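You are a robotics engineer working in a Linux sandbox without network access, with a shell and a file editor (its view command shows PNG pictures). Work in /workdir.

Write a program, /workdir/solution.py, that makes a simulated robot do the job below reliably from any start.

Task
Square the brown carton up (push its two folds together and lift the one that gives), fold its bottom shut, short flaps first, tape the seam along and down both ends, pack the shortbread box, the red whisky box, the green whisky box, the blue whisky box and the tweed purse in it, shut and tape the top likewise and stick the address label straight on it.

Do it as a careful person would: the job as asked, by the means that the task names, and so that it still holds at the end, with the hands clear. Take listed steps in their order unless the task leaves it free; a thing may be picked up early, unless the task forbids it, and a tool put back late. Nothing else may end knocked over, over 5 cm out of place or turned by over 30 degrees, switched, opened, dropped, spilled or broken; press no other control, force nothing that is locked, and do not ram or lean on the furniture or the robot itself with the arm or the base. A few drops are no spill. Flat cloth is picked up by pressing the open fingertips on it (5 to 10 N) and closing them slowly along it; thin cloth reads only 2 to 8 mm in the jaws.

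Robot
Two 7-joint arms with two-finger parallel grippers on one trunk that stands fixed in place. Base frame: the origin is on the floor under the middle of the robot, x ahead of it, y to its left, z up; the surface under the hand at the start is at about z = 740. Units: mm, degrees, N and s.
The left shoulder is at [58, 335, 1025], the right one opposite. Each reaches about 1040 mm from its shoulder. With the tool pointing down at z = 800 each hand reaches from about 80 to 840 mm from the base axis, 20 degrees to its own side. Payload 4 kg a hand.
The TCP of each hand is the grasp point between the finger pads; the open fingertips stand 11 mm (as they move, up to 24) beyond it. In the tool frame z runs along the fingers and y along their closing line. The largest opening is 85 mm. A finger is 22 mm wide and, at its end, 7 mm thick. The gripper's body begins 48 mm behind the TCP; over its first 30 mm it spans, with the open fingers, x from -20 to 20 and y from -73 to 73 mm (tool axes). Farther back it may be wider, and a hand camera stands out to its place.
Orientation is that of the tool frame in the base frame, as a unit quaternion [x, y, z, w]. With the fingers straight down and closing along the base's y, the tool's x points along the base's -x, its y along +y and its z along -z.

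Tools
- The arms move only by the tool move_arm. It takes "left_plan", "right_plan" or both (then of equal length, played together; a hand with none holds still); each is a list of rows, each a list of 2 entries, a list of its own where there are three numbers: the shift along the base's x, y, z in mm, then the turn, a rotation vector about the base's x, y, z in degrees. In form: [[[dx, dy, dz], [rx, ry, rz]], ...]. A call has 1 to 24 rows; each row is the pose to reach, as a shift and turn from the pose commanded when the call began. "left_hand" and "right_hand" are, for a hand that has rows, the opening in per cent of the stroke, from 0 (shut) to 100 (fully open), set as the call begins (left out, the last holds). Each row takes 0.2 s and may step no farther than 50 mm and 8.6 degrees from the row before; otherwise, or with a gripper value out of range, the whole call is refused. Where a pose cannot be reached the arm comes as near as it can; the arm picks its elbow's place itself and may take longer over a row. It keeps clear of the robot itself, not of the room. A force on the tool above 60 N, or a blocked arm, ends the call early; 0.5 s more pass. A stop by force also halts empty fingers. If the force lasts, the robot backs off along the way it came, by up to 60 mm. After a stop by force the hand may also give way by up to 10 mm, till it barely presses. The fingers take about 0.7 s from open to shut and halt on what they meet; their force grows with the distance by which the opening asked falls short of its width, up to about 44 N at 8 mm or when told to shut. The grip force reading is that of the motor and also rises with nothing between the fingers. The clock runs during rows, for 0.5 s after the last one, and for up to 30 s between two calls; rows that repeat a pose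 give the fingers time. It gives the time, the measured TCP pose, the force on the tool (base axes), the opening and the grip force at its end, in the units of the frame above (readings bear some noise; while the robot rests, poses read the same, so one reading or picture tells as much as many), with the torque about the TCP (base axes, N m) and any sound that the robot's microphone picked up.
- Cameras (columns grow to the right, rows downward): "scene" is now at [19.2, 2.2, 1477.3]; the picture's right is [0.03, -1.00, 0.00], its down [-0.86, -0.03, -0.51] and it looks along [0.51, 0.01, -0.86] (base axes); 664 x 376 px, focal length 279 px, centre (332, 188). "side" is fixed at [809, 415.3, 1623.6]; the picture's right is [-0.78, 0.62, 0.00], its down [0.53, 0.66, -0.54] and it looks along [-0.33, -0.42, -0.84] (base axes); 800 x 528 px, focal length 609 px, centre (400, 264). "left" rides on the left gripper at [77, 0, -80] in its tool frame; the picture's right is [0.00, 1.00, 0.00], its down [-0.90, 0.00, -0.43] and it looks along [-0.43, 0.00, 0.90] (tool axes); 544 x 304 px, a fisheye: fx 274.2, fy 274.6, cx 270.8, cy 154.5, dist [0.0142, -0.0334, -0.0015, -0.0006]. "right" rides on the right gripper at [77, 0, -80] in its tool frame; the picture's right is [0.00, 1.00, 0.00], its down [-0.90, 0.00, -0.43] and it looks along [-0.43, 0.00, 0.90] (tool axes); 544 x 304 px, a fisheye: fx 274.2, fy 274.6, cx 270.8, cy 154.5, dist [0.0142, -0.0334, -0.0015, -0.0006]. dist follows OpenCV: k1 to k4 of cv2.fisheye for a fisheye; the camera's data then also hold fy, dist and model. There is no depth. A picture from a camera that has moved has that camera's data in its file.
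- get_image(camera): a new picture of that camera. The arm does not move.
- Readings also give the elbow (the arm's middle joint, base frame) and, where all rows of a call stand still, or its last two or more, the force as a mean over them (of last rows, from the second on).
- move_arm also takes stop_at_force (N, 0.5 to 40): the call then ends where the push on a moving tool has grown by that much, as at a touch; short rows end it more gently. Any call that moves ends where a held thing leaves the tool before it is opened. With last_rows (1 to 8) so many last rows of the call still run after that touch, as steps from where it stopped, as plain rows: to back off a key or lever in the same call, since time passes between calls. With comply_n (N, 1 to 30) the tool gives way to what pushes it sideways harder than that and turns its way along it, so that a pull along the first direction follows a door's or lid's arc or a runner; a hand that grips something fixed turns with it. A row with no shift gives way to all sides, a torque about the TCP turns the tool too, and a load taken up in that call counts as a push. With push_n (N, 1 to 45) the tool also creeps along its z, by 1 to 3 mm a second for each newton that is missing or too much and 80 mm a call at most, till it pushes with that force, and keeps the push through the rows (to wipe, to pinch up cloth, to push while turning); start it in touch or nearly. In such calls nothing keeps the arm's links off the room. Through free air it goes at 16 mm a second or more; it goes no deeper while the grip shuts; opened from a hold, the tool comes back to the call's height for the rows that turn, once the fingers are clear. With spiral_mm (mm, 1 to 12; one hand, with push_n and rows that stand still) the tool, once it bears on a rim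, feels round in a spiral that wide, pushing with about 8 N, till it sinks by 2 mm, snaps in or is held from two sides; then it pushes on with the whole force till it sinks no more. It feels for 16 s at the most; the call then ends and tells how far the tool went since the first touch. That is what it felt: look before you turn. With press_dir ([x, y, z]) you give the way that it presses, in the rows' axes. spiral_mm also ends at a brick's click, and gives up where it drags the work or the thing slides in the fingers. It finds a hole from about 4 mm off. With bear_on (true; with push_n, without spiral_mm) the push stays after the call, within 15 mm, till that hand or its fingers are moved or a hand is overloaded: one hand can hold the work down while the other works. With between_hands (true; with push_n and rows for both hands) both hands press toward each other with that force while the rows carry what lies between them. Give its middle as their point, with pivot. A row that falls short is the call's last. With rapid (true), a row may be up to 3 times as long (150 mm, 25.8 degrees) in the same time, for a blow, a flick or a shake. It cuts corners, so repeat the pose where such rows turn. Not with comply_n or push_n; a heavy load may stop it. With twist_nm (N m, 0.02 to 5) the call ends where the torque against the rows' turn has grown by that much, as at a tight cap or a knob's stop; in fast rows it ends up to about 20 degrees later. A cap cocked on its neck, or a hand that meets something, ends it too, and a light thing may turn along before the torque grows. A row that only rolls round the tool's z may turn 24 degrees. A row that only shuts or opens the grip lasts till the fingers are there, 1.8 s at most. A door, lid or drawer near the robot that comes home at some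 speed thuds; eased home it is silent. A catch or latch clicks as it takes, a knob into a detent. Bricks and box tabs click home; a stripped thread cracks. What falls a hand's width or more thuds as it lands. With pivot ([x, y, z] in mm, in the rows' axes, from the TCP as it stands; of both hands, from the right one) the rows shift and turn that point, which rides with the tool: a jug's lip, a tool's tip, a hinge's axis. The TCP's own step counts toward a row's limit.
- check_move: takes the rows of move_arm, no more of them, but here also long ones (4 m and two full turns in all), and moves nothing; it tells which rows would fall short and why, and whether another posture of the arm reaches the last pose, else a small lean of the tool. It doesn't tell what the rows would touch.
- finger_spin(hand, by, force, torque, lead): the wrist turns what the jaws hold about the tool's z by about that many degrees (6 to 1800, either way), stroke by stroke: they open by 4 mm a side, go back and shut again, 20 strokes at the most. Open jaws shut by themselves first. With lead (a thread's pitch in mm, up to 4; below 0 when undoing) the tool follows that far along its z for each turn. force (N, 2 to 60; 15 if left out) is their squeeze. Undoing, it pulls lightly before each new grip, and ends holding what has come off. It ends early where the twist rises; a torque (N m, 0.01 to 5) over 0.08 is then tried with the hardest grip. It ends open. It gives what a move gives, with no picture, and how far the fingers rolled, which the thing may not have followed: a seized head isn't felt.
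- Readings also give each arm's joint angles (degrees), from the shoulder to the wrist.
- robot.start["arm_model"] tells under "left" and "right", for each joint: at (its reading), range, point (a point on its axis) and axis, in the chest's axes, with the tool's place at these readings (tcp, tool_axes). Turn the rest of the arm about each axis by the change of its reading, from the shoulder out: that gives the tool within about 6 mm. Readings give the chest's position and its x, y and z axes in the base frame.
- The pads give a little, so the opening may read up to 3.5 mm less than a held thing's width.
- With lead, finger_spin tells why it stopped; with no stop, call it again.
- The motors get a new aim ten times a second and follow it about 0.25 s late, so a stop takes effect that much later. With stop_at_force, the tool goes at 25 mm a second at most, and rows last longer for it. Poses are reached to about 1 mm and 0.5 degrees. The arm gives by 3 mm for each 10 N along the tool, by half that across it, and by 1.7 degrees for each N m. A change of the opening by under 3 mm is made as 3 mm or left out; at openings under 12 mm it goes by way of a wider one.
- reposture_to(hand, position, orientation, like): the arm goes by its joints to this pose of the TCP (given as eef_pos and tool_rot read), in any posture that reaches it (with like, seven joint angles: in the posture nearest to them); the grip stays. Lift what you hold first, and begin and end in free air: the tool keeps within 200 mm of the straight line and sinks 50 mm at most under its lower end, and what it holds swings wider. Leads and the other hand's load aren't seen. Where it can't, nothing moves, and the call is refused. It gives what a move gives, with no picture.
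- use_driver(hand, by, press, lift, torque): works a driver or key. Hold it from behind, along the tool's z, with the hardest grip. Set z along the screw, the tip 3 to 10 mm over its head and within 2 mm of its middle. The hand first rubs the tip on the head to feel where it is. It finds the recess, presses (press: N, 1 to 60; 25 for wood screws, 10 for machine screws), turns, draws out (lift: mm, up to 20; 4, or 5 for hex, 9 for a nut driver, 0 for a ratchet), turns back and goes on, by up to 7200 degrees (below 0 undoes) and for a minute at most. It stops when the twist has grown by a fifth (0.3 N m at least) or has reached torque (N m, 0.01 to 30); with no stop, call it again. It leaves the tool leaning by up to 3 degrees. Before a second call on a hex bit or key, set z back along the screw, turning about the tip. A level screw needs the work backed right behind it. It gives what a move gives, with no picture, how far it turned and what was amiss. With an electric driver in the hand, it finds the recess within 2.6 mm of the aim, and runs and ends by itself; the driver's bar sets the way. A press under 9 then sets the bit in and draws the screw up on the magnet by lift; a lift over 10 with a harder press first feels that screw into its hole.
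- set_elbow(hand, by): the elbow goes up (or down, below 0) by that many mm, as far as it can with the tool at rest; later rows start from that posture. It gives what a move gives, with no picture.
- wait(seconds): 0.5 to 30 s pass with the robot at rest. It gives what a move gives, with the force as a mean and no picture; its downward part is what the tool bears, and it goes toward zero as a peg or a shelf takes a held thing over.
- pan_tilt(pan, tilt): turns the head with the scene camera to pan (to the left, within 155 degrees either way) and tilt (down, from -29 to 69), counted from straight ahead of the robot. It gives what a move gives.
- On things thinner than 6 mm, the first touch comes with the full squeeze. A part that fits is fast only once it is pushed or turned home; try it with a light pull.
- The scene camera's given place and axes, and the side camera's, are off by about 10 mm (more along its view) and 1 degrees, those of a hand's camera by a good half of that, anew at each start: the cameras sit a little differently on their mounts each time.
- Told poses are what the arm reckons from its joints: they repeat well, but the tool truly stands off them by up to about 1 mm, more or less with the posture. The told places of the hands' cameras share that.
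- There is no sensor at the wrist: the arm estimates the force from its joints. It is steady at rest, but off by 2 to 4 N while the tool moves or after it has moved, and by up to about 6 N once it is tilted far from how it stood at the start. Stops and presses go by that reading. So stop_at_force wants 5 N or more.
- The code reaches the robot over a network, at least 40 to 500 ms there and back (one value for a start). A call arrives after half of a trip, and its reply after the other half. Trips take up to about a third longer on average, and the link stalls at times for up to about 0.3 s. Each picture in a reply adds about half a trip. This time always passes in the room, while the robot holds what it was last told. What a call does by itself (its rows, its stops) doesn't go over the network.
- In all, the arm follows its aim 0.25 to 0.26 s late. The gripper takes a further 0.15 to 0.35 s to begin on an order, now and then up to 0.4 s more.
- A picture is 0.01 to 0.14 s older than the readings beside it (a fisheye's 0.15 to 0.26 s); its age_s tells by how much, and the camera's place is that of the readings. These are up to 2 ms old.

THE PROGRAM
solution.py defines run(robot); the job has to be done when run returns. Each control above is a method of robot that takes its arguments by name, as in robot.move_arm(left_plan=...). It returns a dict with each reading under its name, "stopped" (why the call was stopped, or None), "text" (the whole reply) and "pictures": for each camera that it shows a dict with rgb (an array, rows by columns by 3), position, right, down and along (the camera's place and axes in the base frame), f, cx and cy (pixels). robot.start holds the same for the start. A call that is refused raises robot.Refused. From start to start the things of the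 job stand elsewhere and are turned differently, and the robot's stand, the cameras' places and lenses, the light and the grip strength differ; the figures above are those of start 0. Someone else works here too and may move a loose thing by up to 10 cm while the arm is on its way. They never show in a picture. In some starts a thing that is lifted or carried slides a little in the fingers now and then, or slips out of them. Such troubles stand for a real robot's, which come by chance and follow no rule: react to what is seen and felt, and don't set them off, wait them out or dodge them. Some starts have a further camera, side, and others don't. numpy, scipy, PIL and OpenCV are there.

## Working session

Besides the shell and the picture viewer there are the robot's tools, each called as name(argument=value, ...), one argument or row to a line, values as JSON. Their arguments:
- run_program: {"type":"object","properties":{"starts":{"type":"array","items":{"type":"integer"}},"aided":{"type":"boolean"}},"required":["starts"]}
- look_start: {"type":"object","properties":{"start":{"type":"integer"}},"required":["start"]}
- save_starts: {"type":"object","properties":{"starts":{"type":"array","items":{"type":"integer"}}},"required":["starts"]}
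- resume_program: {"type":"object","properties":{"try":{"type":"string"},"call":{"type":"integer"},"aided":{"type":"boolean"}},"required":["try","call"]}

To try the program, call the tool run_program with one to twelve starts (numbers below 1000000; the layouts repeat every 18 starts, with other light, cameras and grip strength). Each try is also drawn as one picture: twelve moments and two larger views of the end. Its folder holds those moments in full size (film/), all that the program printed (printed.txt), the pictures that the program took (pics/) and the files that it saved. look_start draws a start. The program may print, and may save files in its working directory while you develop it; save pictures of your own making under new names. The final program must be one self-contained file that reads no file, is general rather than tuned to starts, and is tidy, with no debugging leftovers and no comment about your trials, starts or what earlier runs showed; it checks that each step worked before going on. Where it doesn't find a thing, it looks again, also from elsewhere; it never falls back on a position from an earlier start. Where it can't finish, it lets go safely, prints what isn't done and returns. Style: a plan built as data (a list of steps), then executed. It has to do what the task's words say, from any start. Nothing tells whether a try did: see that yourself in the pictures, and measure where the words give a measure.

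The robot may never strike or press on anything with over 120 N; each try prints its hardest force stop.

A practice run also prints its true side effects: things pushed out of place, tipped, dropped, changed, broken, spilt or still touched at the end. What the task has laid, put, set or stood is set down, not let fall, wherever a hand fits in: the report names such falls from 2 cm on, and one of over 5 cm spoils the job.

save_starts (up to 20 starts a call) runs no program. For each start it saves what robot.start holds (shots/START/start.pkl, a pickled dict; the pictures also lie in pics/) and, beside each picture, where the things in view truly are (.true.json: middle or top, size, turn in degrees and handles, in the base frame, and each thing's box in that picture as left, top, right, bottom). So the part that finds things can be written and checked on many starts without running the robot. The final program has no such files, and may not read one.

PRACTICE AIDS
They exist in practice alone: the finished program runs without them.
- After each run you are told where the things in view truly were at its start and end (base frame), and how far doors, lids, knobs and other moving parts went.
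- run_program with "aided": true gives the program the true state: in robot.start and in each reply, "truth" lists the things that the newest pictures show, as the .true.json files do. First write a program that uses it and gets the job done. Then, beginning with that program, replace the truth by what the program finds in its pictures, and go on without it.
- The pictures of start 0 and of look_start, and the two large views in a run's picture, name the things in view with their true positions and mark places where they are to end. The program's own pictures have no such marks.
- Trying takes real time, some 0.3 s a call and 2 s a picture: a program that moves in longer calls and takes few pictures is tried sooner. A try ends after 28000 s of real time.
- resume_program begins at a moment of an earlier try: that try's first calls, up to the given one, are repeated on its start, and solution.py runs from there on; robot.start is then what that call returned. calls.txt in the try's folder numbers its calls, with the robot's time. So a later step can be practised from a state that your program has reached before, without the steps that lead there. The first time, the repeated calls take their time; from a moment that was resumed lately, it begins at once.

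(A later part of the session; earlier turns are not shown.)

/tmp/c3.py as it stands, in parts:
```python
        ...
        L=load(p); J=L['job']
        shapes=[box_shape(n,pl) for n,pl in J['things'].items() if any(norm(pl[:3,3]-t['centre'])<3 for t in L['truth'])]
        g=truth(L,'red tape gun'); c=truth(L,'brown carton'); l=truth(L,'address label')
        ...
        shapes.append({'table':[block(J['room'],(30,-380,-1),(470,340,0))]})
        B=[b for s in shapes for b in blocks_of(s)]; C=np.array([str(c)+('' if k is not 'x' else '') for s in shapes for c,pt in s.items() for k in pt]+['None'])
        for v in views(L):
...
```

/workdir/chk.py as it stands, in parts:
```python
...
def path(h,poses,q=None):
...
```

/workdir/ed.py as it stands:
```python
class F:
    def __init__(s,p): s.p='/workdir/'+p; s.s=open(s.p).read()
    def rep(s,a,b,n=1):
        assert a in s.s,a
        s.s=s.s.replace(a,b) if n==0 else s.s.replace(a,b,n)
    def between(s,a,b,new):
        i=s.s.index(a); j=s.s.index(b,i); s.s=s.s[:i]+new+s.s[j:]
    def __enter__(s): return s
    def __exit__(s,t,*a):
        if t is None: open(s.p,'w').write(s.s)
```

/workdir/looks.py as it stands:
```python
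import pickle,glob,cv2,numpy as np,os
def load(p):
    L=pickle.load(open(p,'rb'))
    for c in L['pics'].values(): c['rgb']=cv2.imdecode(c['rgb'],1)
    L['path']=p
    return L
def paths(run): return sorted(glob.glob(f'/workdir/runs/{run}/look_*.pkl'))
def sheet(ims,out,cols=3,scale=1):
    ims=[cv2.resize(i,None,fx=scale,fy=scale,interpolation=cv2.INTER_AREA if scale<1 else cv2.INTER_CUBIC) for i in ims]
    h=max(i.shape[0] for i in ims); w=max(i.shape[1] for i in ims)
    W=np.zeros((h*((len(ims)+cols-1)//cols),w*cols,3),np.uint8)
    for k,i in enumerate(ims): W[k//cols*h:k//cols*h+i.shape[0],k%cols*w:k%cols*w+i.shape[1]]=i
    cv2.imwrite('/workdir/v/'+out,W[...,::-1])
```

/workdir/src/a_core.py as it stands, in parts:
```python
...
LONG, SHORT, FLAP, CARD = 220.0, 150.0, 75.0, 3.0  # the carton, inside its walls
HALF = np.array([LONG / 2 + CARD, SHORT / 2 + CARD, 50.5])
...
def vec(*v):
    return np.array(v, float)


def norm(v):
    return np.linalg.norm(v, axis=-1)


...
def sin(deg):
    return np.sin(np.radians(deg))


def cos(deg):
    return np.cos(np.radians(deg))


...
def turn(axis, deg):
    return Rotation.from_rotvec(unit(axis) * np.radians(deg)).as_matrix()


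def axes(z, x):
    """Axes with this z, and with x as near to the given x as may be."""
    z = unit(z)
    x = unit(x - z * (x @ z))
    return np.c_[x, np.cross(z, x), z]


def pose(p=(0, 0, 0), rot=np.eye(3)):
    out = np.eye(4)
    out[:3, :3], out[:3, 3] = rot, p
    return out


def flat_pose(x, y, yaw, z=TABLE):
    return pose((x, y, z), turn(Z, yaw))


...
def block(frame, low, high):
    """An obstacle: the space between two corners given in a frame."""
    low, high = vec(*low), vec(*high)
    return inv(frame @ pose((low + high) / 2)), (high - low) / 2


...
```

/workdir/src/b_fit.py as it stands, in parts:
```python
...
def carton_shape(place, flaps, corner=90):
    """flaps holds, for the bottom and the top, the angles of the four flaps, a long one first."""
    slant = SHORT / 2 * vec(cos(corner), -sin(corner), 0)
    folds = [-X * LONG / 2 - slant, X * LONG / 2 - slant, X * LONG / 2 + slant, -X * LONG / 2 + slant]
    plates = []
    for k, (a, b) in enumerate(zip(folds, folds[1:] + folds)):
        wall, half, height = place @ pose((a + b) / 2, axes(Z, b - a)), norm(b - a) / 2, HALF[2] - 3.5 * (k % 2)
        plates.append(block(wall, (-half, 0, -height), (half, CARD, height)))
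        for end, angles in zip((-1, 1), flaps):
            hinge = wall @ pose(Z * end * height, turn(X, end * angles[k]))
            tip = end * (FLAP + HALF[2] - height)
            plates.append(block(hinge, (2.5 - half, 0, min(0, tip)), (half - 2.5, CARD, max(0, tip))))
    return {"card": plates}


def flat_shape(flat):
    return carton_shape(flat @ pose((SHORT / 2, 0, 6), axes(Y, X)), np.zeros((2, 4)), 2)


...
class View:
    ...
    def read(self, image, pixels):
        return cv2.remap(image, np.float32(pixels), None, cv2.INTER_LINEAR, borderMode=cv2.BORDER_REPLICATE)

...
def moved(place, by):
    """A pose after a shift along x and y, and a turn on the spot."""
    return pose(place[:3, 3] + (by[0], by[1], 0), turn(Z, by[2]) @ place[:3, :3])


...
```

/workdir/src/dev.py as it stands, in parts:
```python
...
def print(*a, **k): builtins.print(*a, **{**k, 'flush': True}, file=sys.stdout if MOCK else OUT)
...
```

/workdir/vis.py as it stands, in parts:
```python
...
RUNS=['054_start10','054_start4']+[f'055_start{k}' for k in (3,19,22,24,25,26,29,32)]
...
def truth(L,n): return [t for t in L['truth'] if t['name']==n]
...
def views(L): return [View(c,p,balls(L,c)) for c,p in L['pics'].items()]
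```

View /workdir/v/a.png

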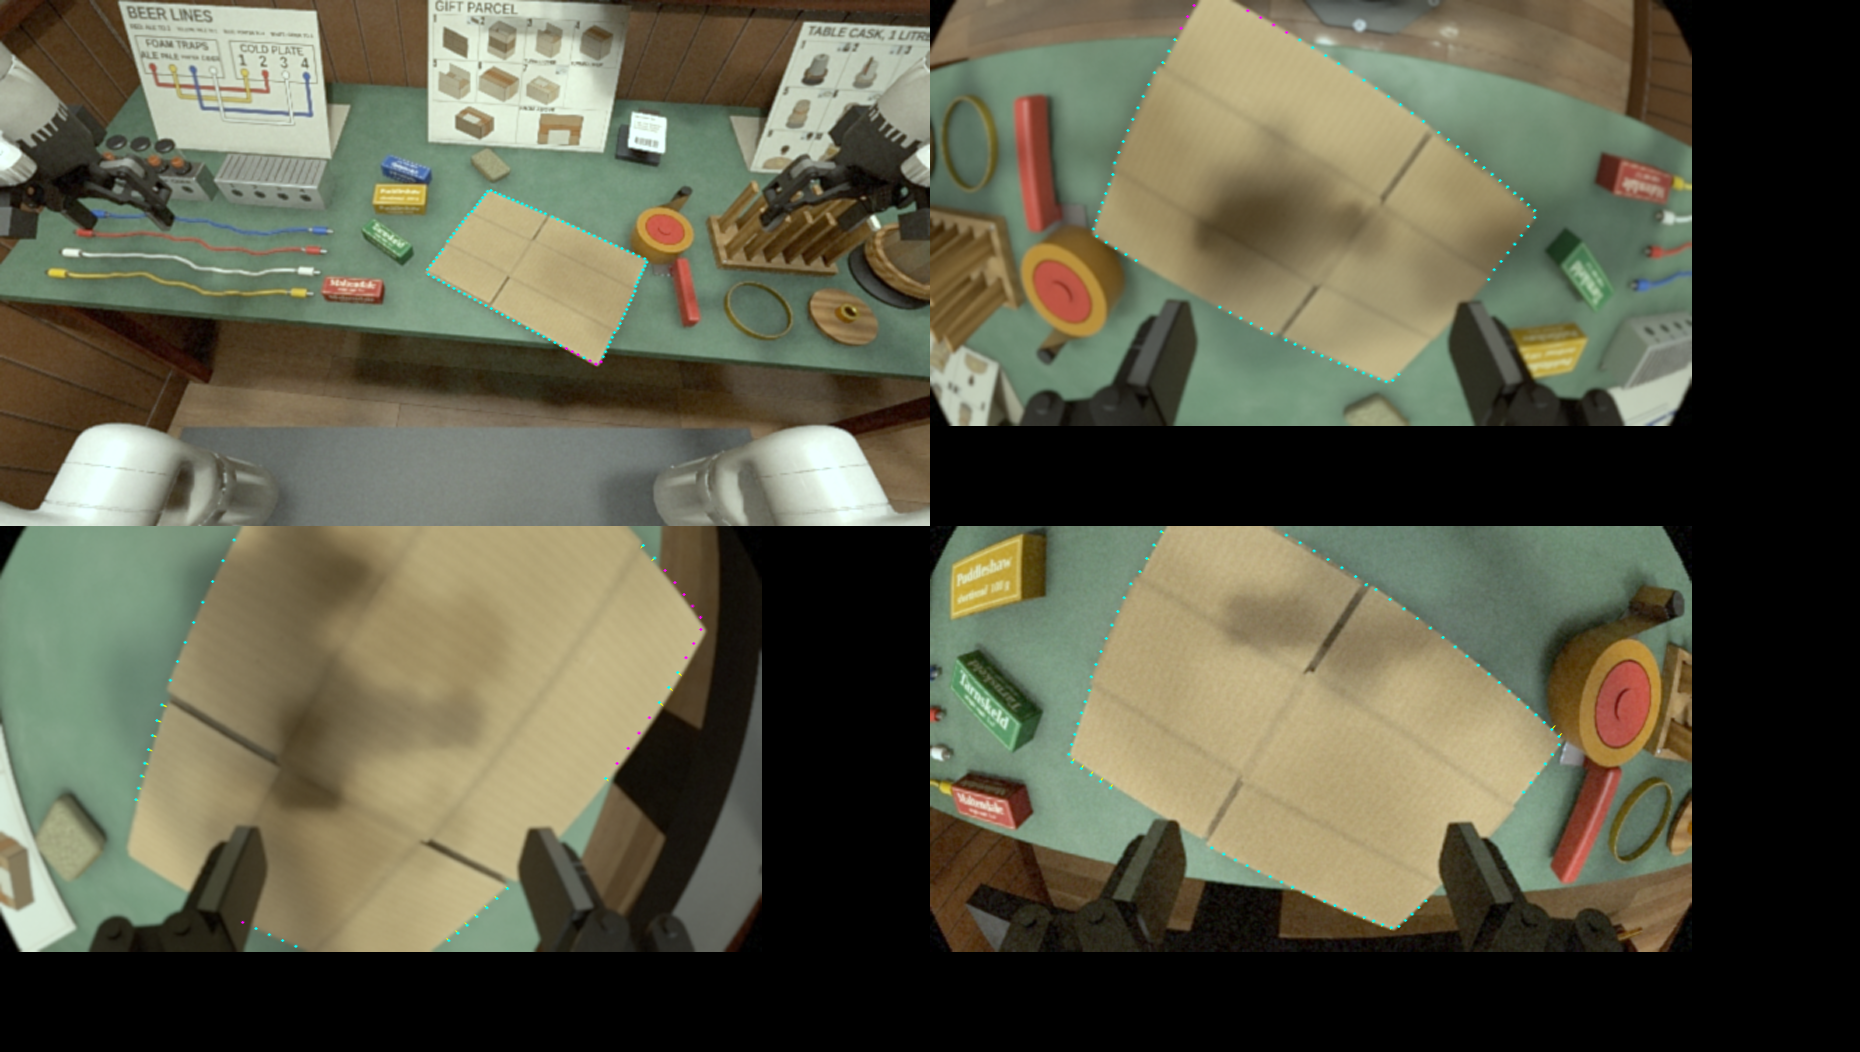

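```bash
cd /workdir && cat > /tmp/c2.py <<'EOF'
exec(open('/workdir/vis.py').read())
cal=pickle.load(open('/workdir/v/cal.pkl','rb'))
def cs(place,d,corner=2):
    slant = SHORT / 2 * vec(cos(corner), -sin(corner), 0)
    folds = [-X * LONG / 2 - slant, X * LONG / 2 - slant, X * LONG / 2 + slant, -X * LONG / 2 + slant]
    plates = []
    for k, (a, b) in enumerate(zip(folds, folds[1:] + folds)):
        wall, half, height = place @ pose((a + b) / 2, axes(Z, b - a)), norm(b - a) / 2, HALF[2] - 3.5 * (k % 2)
        plates.append(block(wall, (-half-d[3], -CARD, -height), (half+d[3], 0, height)))
        for end in (-1, 1):
            hinge = wall @ pose(Z * end * height); tip=end*(75+d[k%2])
            plates.append(block(hinge, (2.5+d[2] - half, -CARD, min(0, tip)), (half - 2.5-d[2], 0, max(0, tip))))
    return plates
P=[]
for run in RUNS:
    Ls=[load(p) for p in paths(run)[:12]]
    V=[v for L in Ls[1:5]+Ls[6:12] for v in views(L)]
    gains=cal[run][1]
    for v in V: v.rgb*=np.float32(gains[v.name])
    t=truth(Ls[6],'brown carton') or truth(Ls[8],'brown carton'); flat=flat_pose(*t[0]['centre'][:2],t[0]['yaw']) if t else Ls[6]['job']['flat']
    M={}
    def shape_of(p):
        for k,c in enumerate(gains): M[c]=pose(p[3+6*k:6+6*k],Rotation.from_rotvec(np.radians(p[6+6*k:9+6*k])).as_matrix())
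        for v in V: v.mount=M[v.name]
        pl=moved(flat,p)@pose((75,0,6),axes(Y,X))
        return {'card':[(np.diag([*(h0/h),1])@i,h0) for (i,h),(_,h0) in zip(cs(pl,p[21:]),cs(pl,[0]*4))]}
    p,q,s=fit(V,shape_of,[30,30,5]+[10,10,15,1,1,1]+[5,5,7,.6,.6,.6]*2+[5]*4,[],(40,20,8,3,3))
    P.append(p); print(run[4:],p[:3],p[21:],s[21:],round(q,2))
print(np.mean(P,0)); print(np.std(P,0))
EOF
python /tmp/c2.py
```

```text
start10 [-1.2  0.3 -0.1] [1.8 0.5 0.3 0.2] [0.4 4.5 0.5 0.5] 0.97
start4 [-0.4 -0.1 -0.2] [ 1.5 -0.1  2.2 -1. ] [0.3 4.1 0.6 0.7] 0.93
start3 [-1.5  0.7  0.6] [ 1.8  0.2  0.8 -0.2] [0.4 4.7 0.5 0.5] 0.97
start19 [-0.5 -0.7 -0.2] [ 1.9 -0.1 -0.1  0.4] [0.4 4.4 0.5 0.5] 0.98
start22 [-0.3 -0.1 -0.2] [ 1.6 -0.2  2.2 -1.2] [0.4 4.2 0.6 0.7] 0.94
start24 [ 0.2 -0.4 -0.1] [ 1.8  0.1  0.5 -0. ] [0.4 4.6 0.5 0.5] 0.92
start25 [0.2 0.  0.6] [ 2.2 -0.1 -0.4  0.9] [0.4 4.7 0.4 0.5] 0.92
start26 [-0.1  1.   0.6] [ 1.3  2.7  0.9 -0.3] [0.4 1.5 0.5 0.5] 0.91
start29 [ 0.  -0.4  0.1] [ 1.8  0.8  0.7 -0.2] [0.4 4.6 0.5 0.5] 0.96
start32 [-1.9  0.1  0.7] [ 0.3  1.7  1.8 -0.8] [0.4 1.2 0.5 0.5] 0.93
[-0.5  0.1  0.2  1.2  2.5  1.3  0.  -0.2  0.1  0.2  0.8  1.4 -0.1 -0.  -0.2 -1.4 -1.3  3.8  0.1 -0.1 -0.1  1.6  0.6  0.9 -0.2]
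[ 0.7  0.5  0.4  3.5  5.1 12.   0.4  0.4  0.6  3.5  3.5  7.9  0.3  0.2  0.2  2.3  3.2  6.3  0.2  0.3  0.4  0.5  0.9  0.9  0.6]
```

```bash
cd /workdir && cat > /tmp/c4.py <<'EOF'
exec(open('/workdir/vis.py').read())
cal=pickle.load(open('/workdir/v/cal.pkl','rb'))
ims=[]
for run in ('055_start19','054_start10'):
    Ls=[load(p) for p in paths(run)[:16]]
    L=[l for l in Ls if l['tag']=='flat'][-1]
    for v in views(L)[1:]:
        ims.append(np.uint8(v.rgb))
sheet(ims,'a.png',2,1.7)
EOF
python /tmp/c4.py
```

```text
(no output)
```

View /workdir/v/a.png

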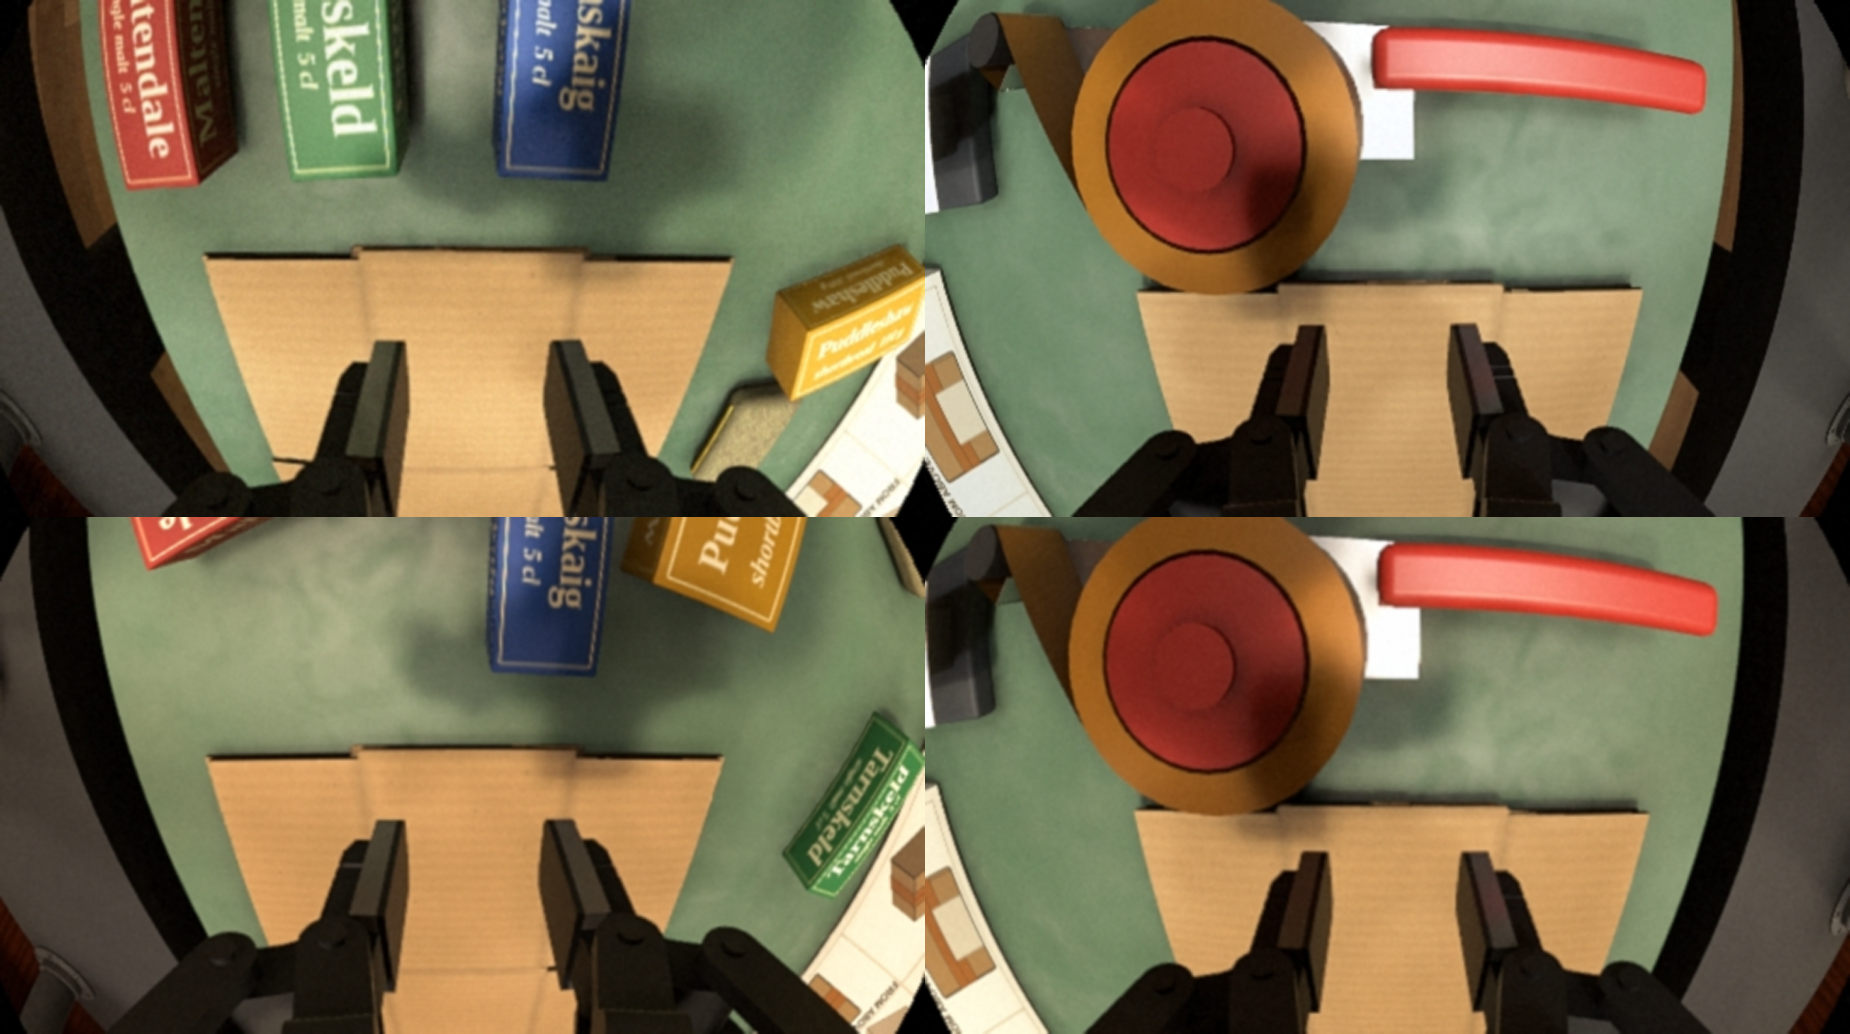

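```bash
cd /workdir && cat > /tmp/c2.py <<'EOF'
exec(open('/workdir/vis.py').read())
cal=pickle.load(open('/workdir/v/cal.pkl','rb'))
def cs(flat,d):
    L=flat@pose((40,0,11.5+d[5]),turn(Y,-2)); R=flat@pose((40,0,11.5+d[5]))
    return [block(L,(-150-d[3],-47,-.1),(0,47,0)),block(L,(-146.5-d[2],-122-d[1],-.1),(0,122+d[1],0)),
            block(R,(0,-50.5,-.1),(220+d[3],50.5,0)),block(R,(0,-125.5-d[0],-.1),(216.5+d[2],125.5+d[0],0))]
P=[]
for run in RUNS:
    Ls=[load(p) for p in paths(run)[:12]]
    V=[v for L in Ls[1:5]+Ls[6:12] for v in views(L)]
    gains=cal[run][1]
    for v in V: v.rgb*=np.float32(gains[v.name])
    t=truth(Ls[6],'brown carton') or truth(Ls[8],'brown carton'); flat=flat_pose(*t[0]['centre'][:2],t[0]['yaw']) if t else Ls[6]['job']['flat']
    M={}
    def shape_of(p):
        for k,c in enumerate(gains): M[c]=pose(p[3+6*k:6+6*k],Rotation.from_rotvec(np.radians(p[6+6*k:9+6*k])).as_matrix())
        for v in V: v.mount=M[v.name]
        pl=moved(flat,p)
        return {'card':[(np.diag([*(h0/h),1])@i,h0) for (i,h),(_,h0) in zip(cs(pl,p[21:]),cs(pl,[0]*6))]}
    p,q,s=fit(V,shape_of,[30,30,5]+[10,10,15,1,1,1]+[5,5,7,.6,.6,.6]*2+[5]*4+[.01,.01],[],(40,20,8,3,3))
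    P.append(p); print(run[4:],p[:3],p[21:25],round(q,2),end=' ')
print();print(np.mean(P,0)); print(np.std(P,0))
EOF
python /tmp/c2.py
```

```text
start10 [-1.2  0.5 -0. ] [1.5 4.1 1.4 1.1] 0.97 start4 [-0.2  0.4 -0.4] [1.8 2.8 1.2 1.4] 0.98 start3 [-1.2  0.6  0.5] [1.7 4.6 1.3 1. ] 0.97 start19 [-0.6 -0.5 -0.2] [1.9 4.8 1.8 1.4] 0.98 start22 [-0.6  0.3 -0.3] [1.8 2.8 1.1 1.3] 0.98 start24 [ 0.1 -0.3 -0.1] [1.6 4.  1.3 1. ] 0.93 start25 [ 0.2 -0.2  0.4] [2.  3.2 1.9 1.6] 0.93 start26 [-0.   1.2  0.5] [1.4 3.3 1.2 0.8] 0.91 start29 [ 0.  -0.3  0.1] [1.6 4.6 1.3 0.9] 0.96 start32 [-1.8  0.2  0.6] [0.6 2.8 0.3 0.2] 0.93 
[-0.5  0.2  0.1  1.  -1.3 -0.6 -0.1 -0.1  0.2 -0.2  1.2 -0.5 -0.2 -0.  -0.2 -1.1 -0.5  2.1  0.1 -0.1 -0.1  1.6  3.7  1.3  1.1  0.   0. ]
[ 0.7  0.5  0.4  3.6  5.6 12.1  0.4  0.4  0.6  3.7  3.7  8.   0.2  0.3  0.2  2.1  3.   6.2  0.3  0.3  0.3  0.4  0.8  0.4  0.4  0.   0. ]
```

```bash
cd /workdir && cat > /tmp/e.py <<'EOF'
import sys; sys.path.insert(0,'/workdir')
from ed import F
with F('src/b_fit.py') as f:
    f.rep("tip = end * (FLAP + HALF[2] - height)","tip = end * (FLAP + 2 * (k % 2))")
    f.rep("(2.5 - half, 0, min(0, tip)), (half - 2.5, CARD, max(0, tip))","(3.5 - half, 0, min(0, tip)), (half - 3.5, CARD, max(0, tip))")
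    f.rep('''    return carton_shape(flat @ pose((SHORT / 2, 0, 6), axes(Y, X)), np.zeros((2, 4)), 2)
''','''    """The upper layer of the flat carton, whose frame lies in the middle of the long wall beneath."""
    long, short = flat @ pose((40, 0, 11.5)), flat @ pose((40, 0, 11.5), turn(Y, -2))
    return {"card": [block(short, (-151, -47, -0.2), (0, 47, 0)), block(short, (-147.7, -125.7, -0.2), (0, 125.7, 0)),
                     block(long, (0, -50.5, -0.2), (221, 50.5, 0)), block(long, (0, -127, -0.2), (217.7, 127, 0))]}
''')
EOF
python /tmp/e.py; python /tmp/c1.py | cut -c1-26 | tr '\n' ' '; sed -i "s/t\['centre'\])<3 for t in L\['truth'\]/t.get('centre',0))<3 for t in L['truth']/; s/+('' if k is not 'x' else '')//" /tmp/c3.py; python /tmp/c3.py
```

```text
start10 [-1.3  0.4 -0. ] | start4 [-0.2  0.2 -0.3] |  start3 [-1.3  0.6  0.4] |  start19 [-0.8 -0.5 -0.2] | start22 [-0.5  0.2 -0.3] | start24 [ 0.1 -0.3 -0.1] | start25 [ 0.2 -0.4  0.4] | start26 [0.  1.2 0.5] | [  start29 [ 0.1 -0.3  0.1] | start32 [-1.6  0.2  0.6] | shortbread 99,83,23 (0.18) | 163,139,47 (0.42) | 190,176,80 (0.38)
red 56,22,12 (0.05) | 110,49,34 (0.30) | 159,83,65 (0.48) | 189,151,126 (0.16)
green 13,25,9 (0.02) | 24,47,23 (0.08) | 55,92,54 (0.37) | 87,132,85 (0.39) | 140,183,136 (0.14)
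blue 21,31,47 (0.06) | 42,60,84 (0.33) | 72,99,144 (0.47) | 121,150,181 (0.12)
tweed 82,84,56 (0.16) | 122,125,87 (0.75) | 151,156,110 (0.08)
white 20,18,12 (0.04) | 196,227,223 (0.93)
card 22,16,5 (0.02) | 43,35,15 (0.12) | 75,65,39 (0.41) | 133,120,78 (0.24) | 176,160,106 (0.21)
table 32,36,21 (0.04) | 65,82,63 (0.27) | 89,119,91 (0.66)
tape 56,36,8 (0.12) | 95,65,20 (0.45) | 156,107,37 (0.39) | 172,157,104 (0.03)
```

View /workdir/v/a.png

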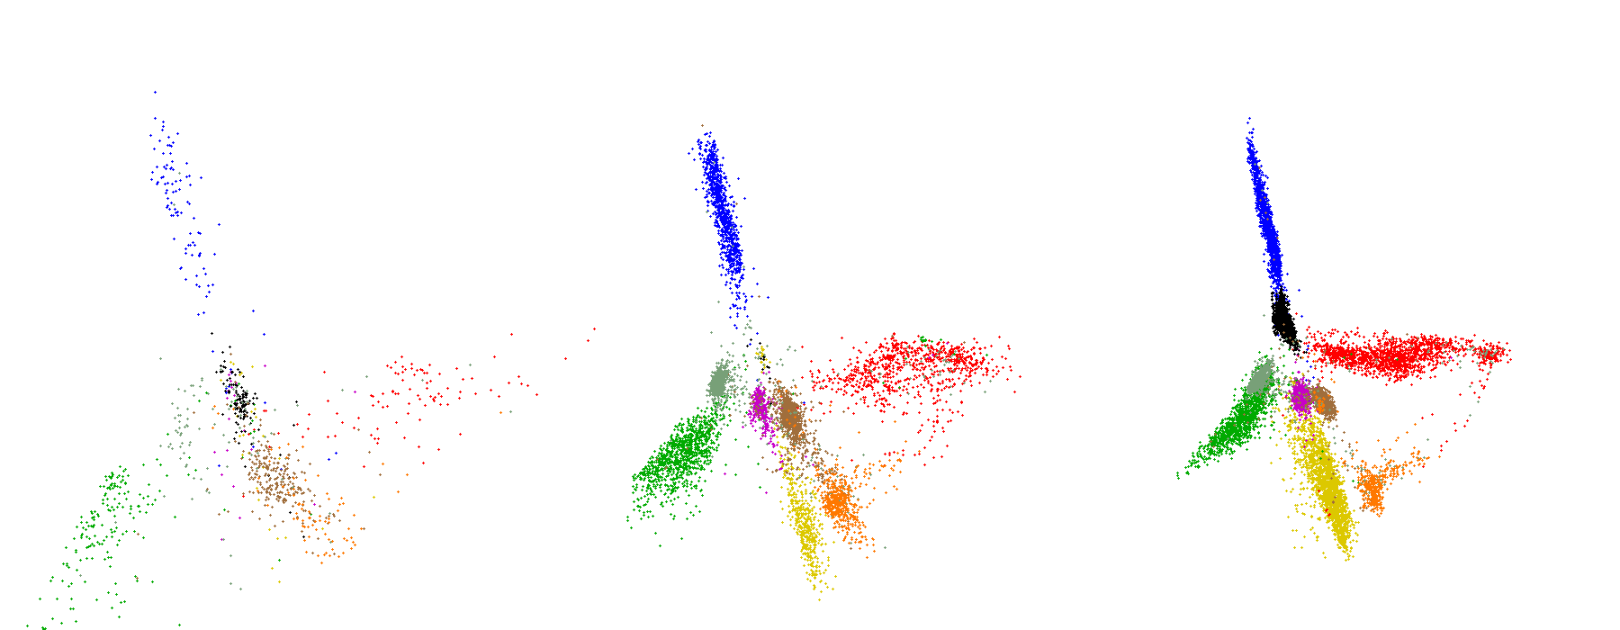

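```bash
cd /workdir && cat > /tmp/c5.py <<'EOF'
exec(open('/workdir/vis.py').read())
S=pickle.load(open('/workdir/v/col.pkl','rb')); rng=np.random.default_rng(0)
W=np.full((760,1100,3),255,np.uint8)
col={'table':(120,160,120),'card':(160,110,60),'tape':(255,120,0),'red':(255,0,0),'green':(0,170,0),'blue':(0,0,255),'shortbread':(220,200,0),'tweed':(200,0,200),'white':(0,0,0)}
for g in range(-30,51,10):
    cv2.line(W,(400+13*g,0),(400+13*g,760),(220,220,220)); cv2.line(W,(0,330-13*g),(1100,330-13*g),(220,220,220)); cv2.putText(W,str(g),(400+13*g,12),0,.4,(0,0,0)); cv2.putText(W,str(g),(0,330-13*g),0,.4,(0,0,0))
for k,s in S.items():
    s=s[rng.permutation(len(s))[:4000]]*vec(93/80,1,87/85); t=s.sum(1); c=100*(s[:,[0,2]]-s[:,1:2])/(t[:,None]+40)
    for x in c: W[int(np.clip(330-13*x[1],0,759)),int(np.clip(400+13*x[0],0,1099))]=col[k]
    print(k,' | '.join(f"{np.median(c[(t>a)&(t<=b)],0)}" for a,b in ((0,60),(60,120),(120,250),(250,400),(400,999)) if ((t>a)&(t<=b)).mean()>.01))
sheet([cv2.erode(W,np.ones((2,2),np.uint8))],'a.png',1,1)
EOF
python /tmp/c5.py
```

```text
shortbread [ 11.7 -18.7] | [ 13.4 -22.8] | [ 12.2 -21.7] | [  9.4 -18.7]
red [31.9 -6.8] | [31.4 -5.4] | [27.4 -4.3] | [13.9 -4.2]
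green [-10.5 -17.4] | [-13.5 -16.9] | [-10.4 -14.9] | [ -8.9 -12.6] | [-4.3 -8.4]
blue [-5.2 11.9] | [-4.7 12.2] | [-4.3 12.5] | [-2.1  7.7]
tweed [ 3.9 -9.6] | [ 4.1 -9.2] | [ 3.9 -8.9]
white [ 5.6 -6.6] | [ 5.4 -6.2] | [ 2.7 -2.6] | [ 0.6 -0.8]
card [ 11.6 -11.5] | [ 11.7 -14.2] | [  9.8 -10.5] | [  9.4 -10. ] | [  8.8 -10. ]
table [ 3.7 -7.4] | [-1.1 -8.5] | [-3.8 -7. ] | [-4.7 -7.2] | [-2.8 -6.5]
tape [ 19.3 -18.6] | [ 19.  -19.3] | [ 19.7 -19.2] | [  8.9 -10.7]
```

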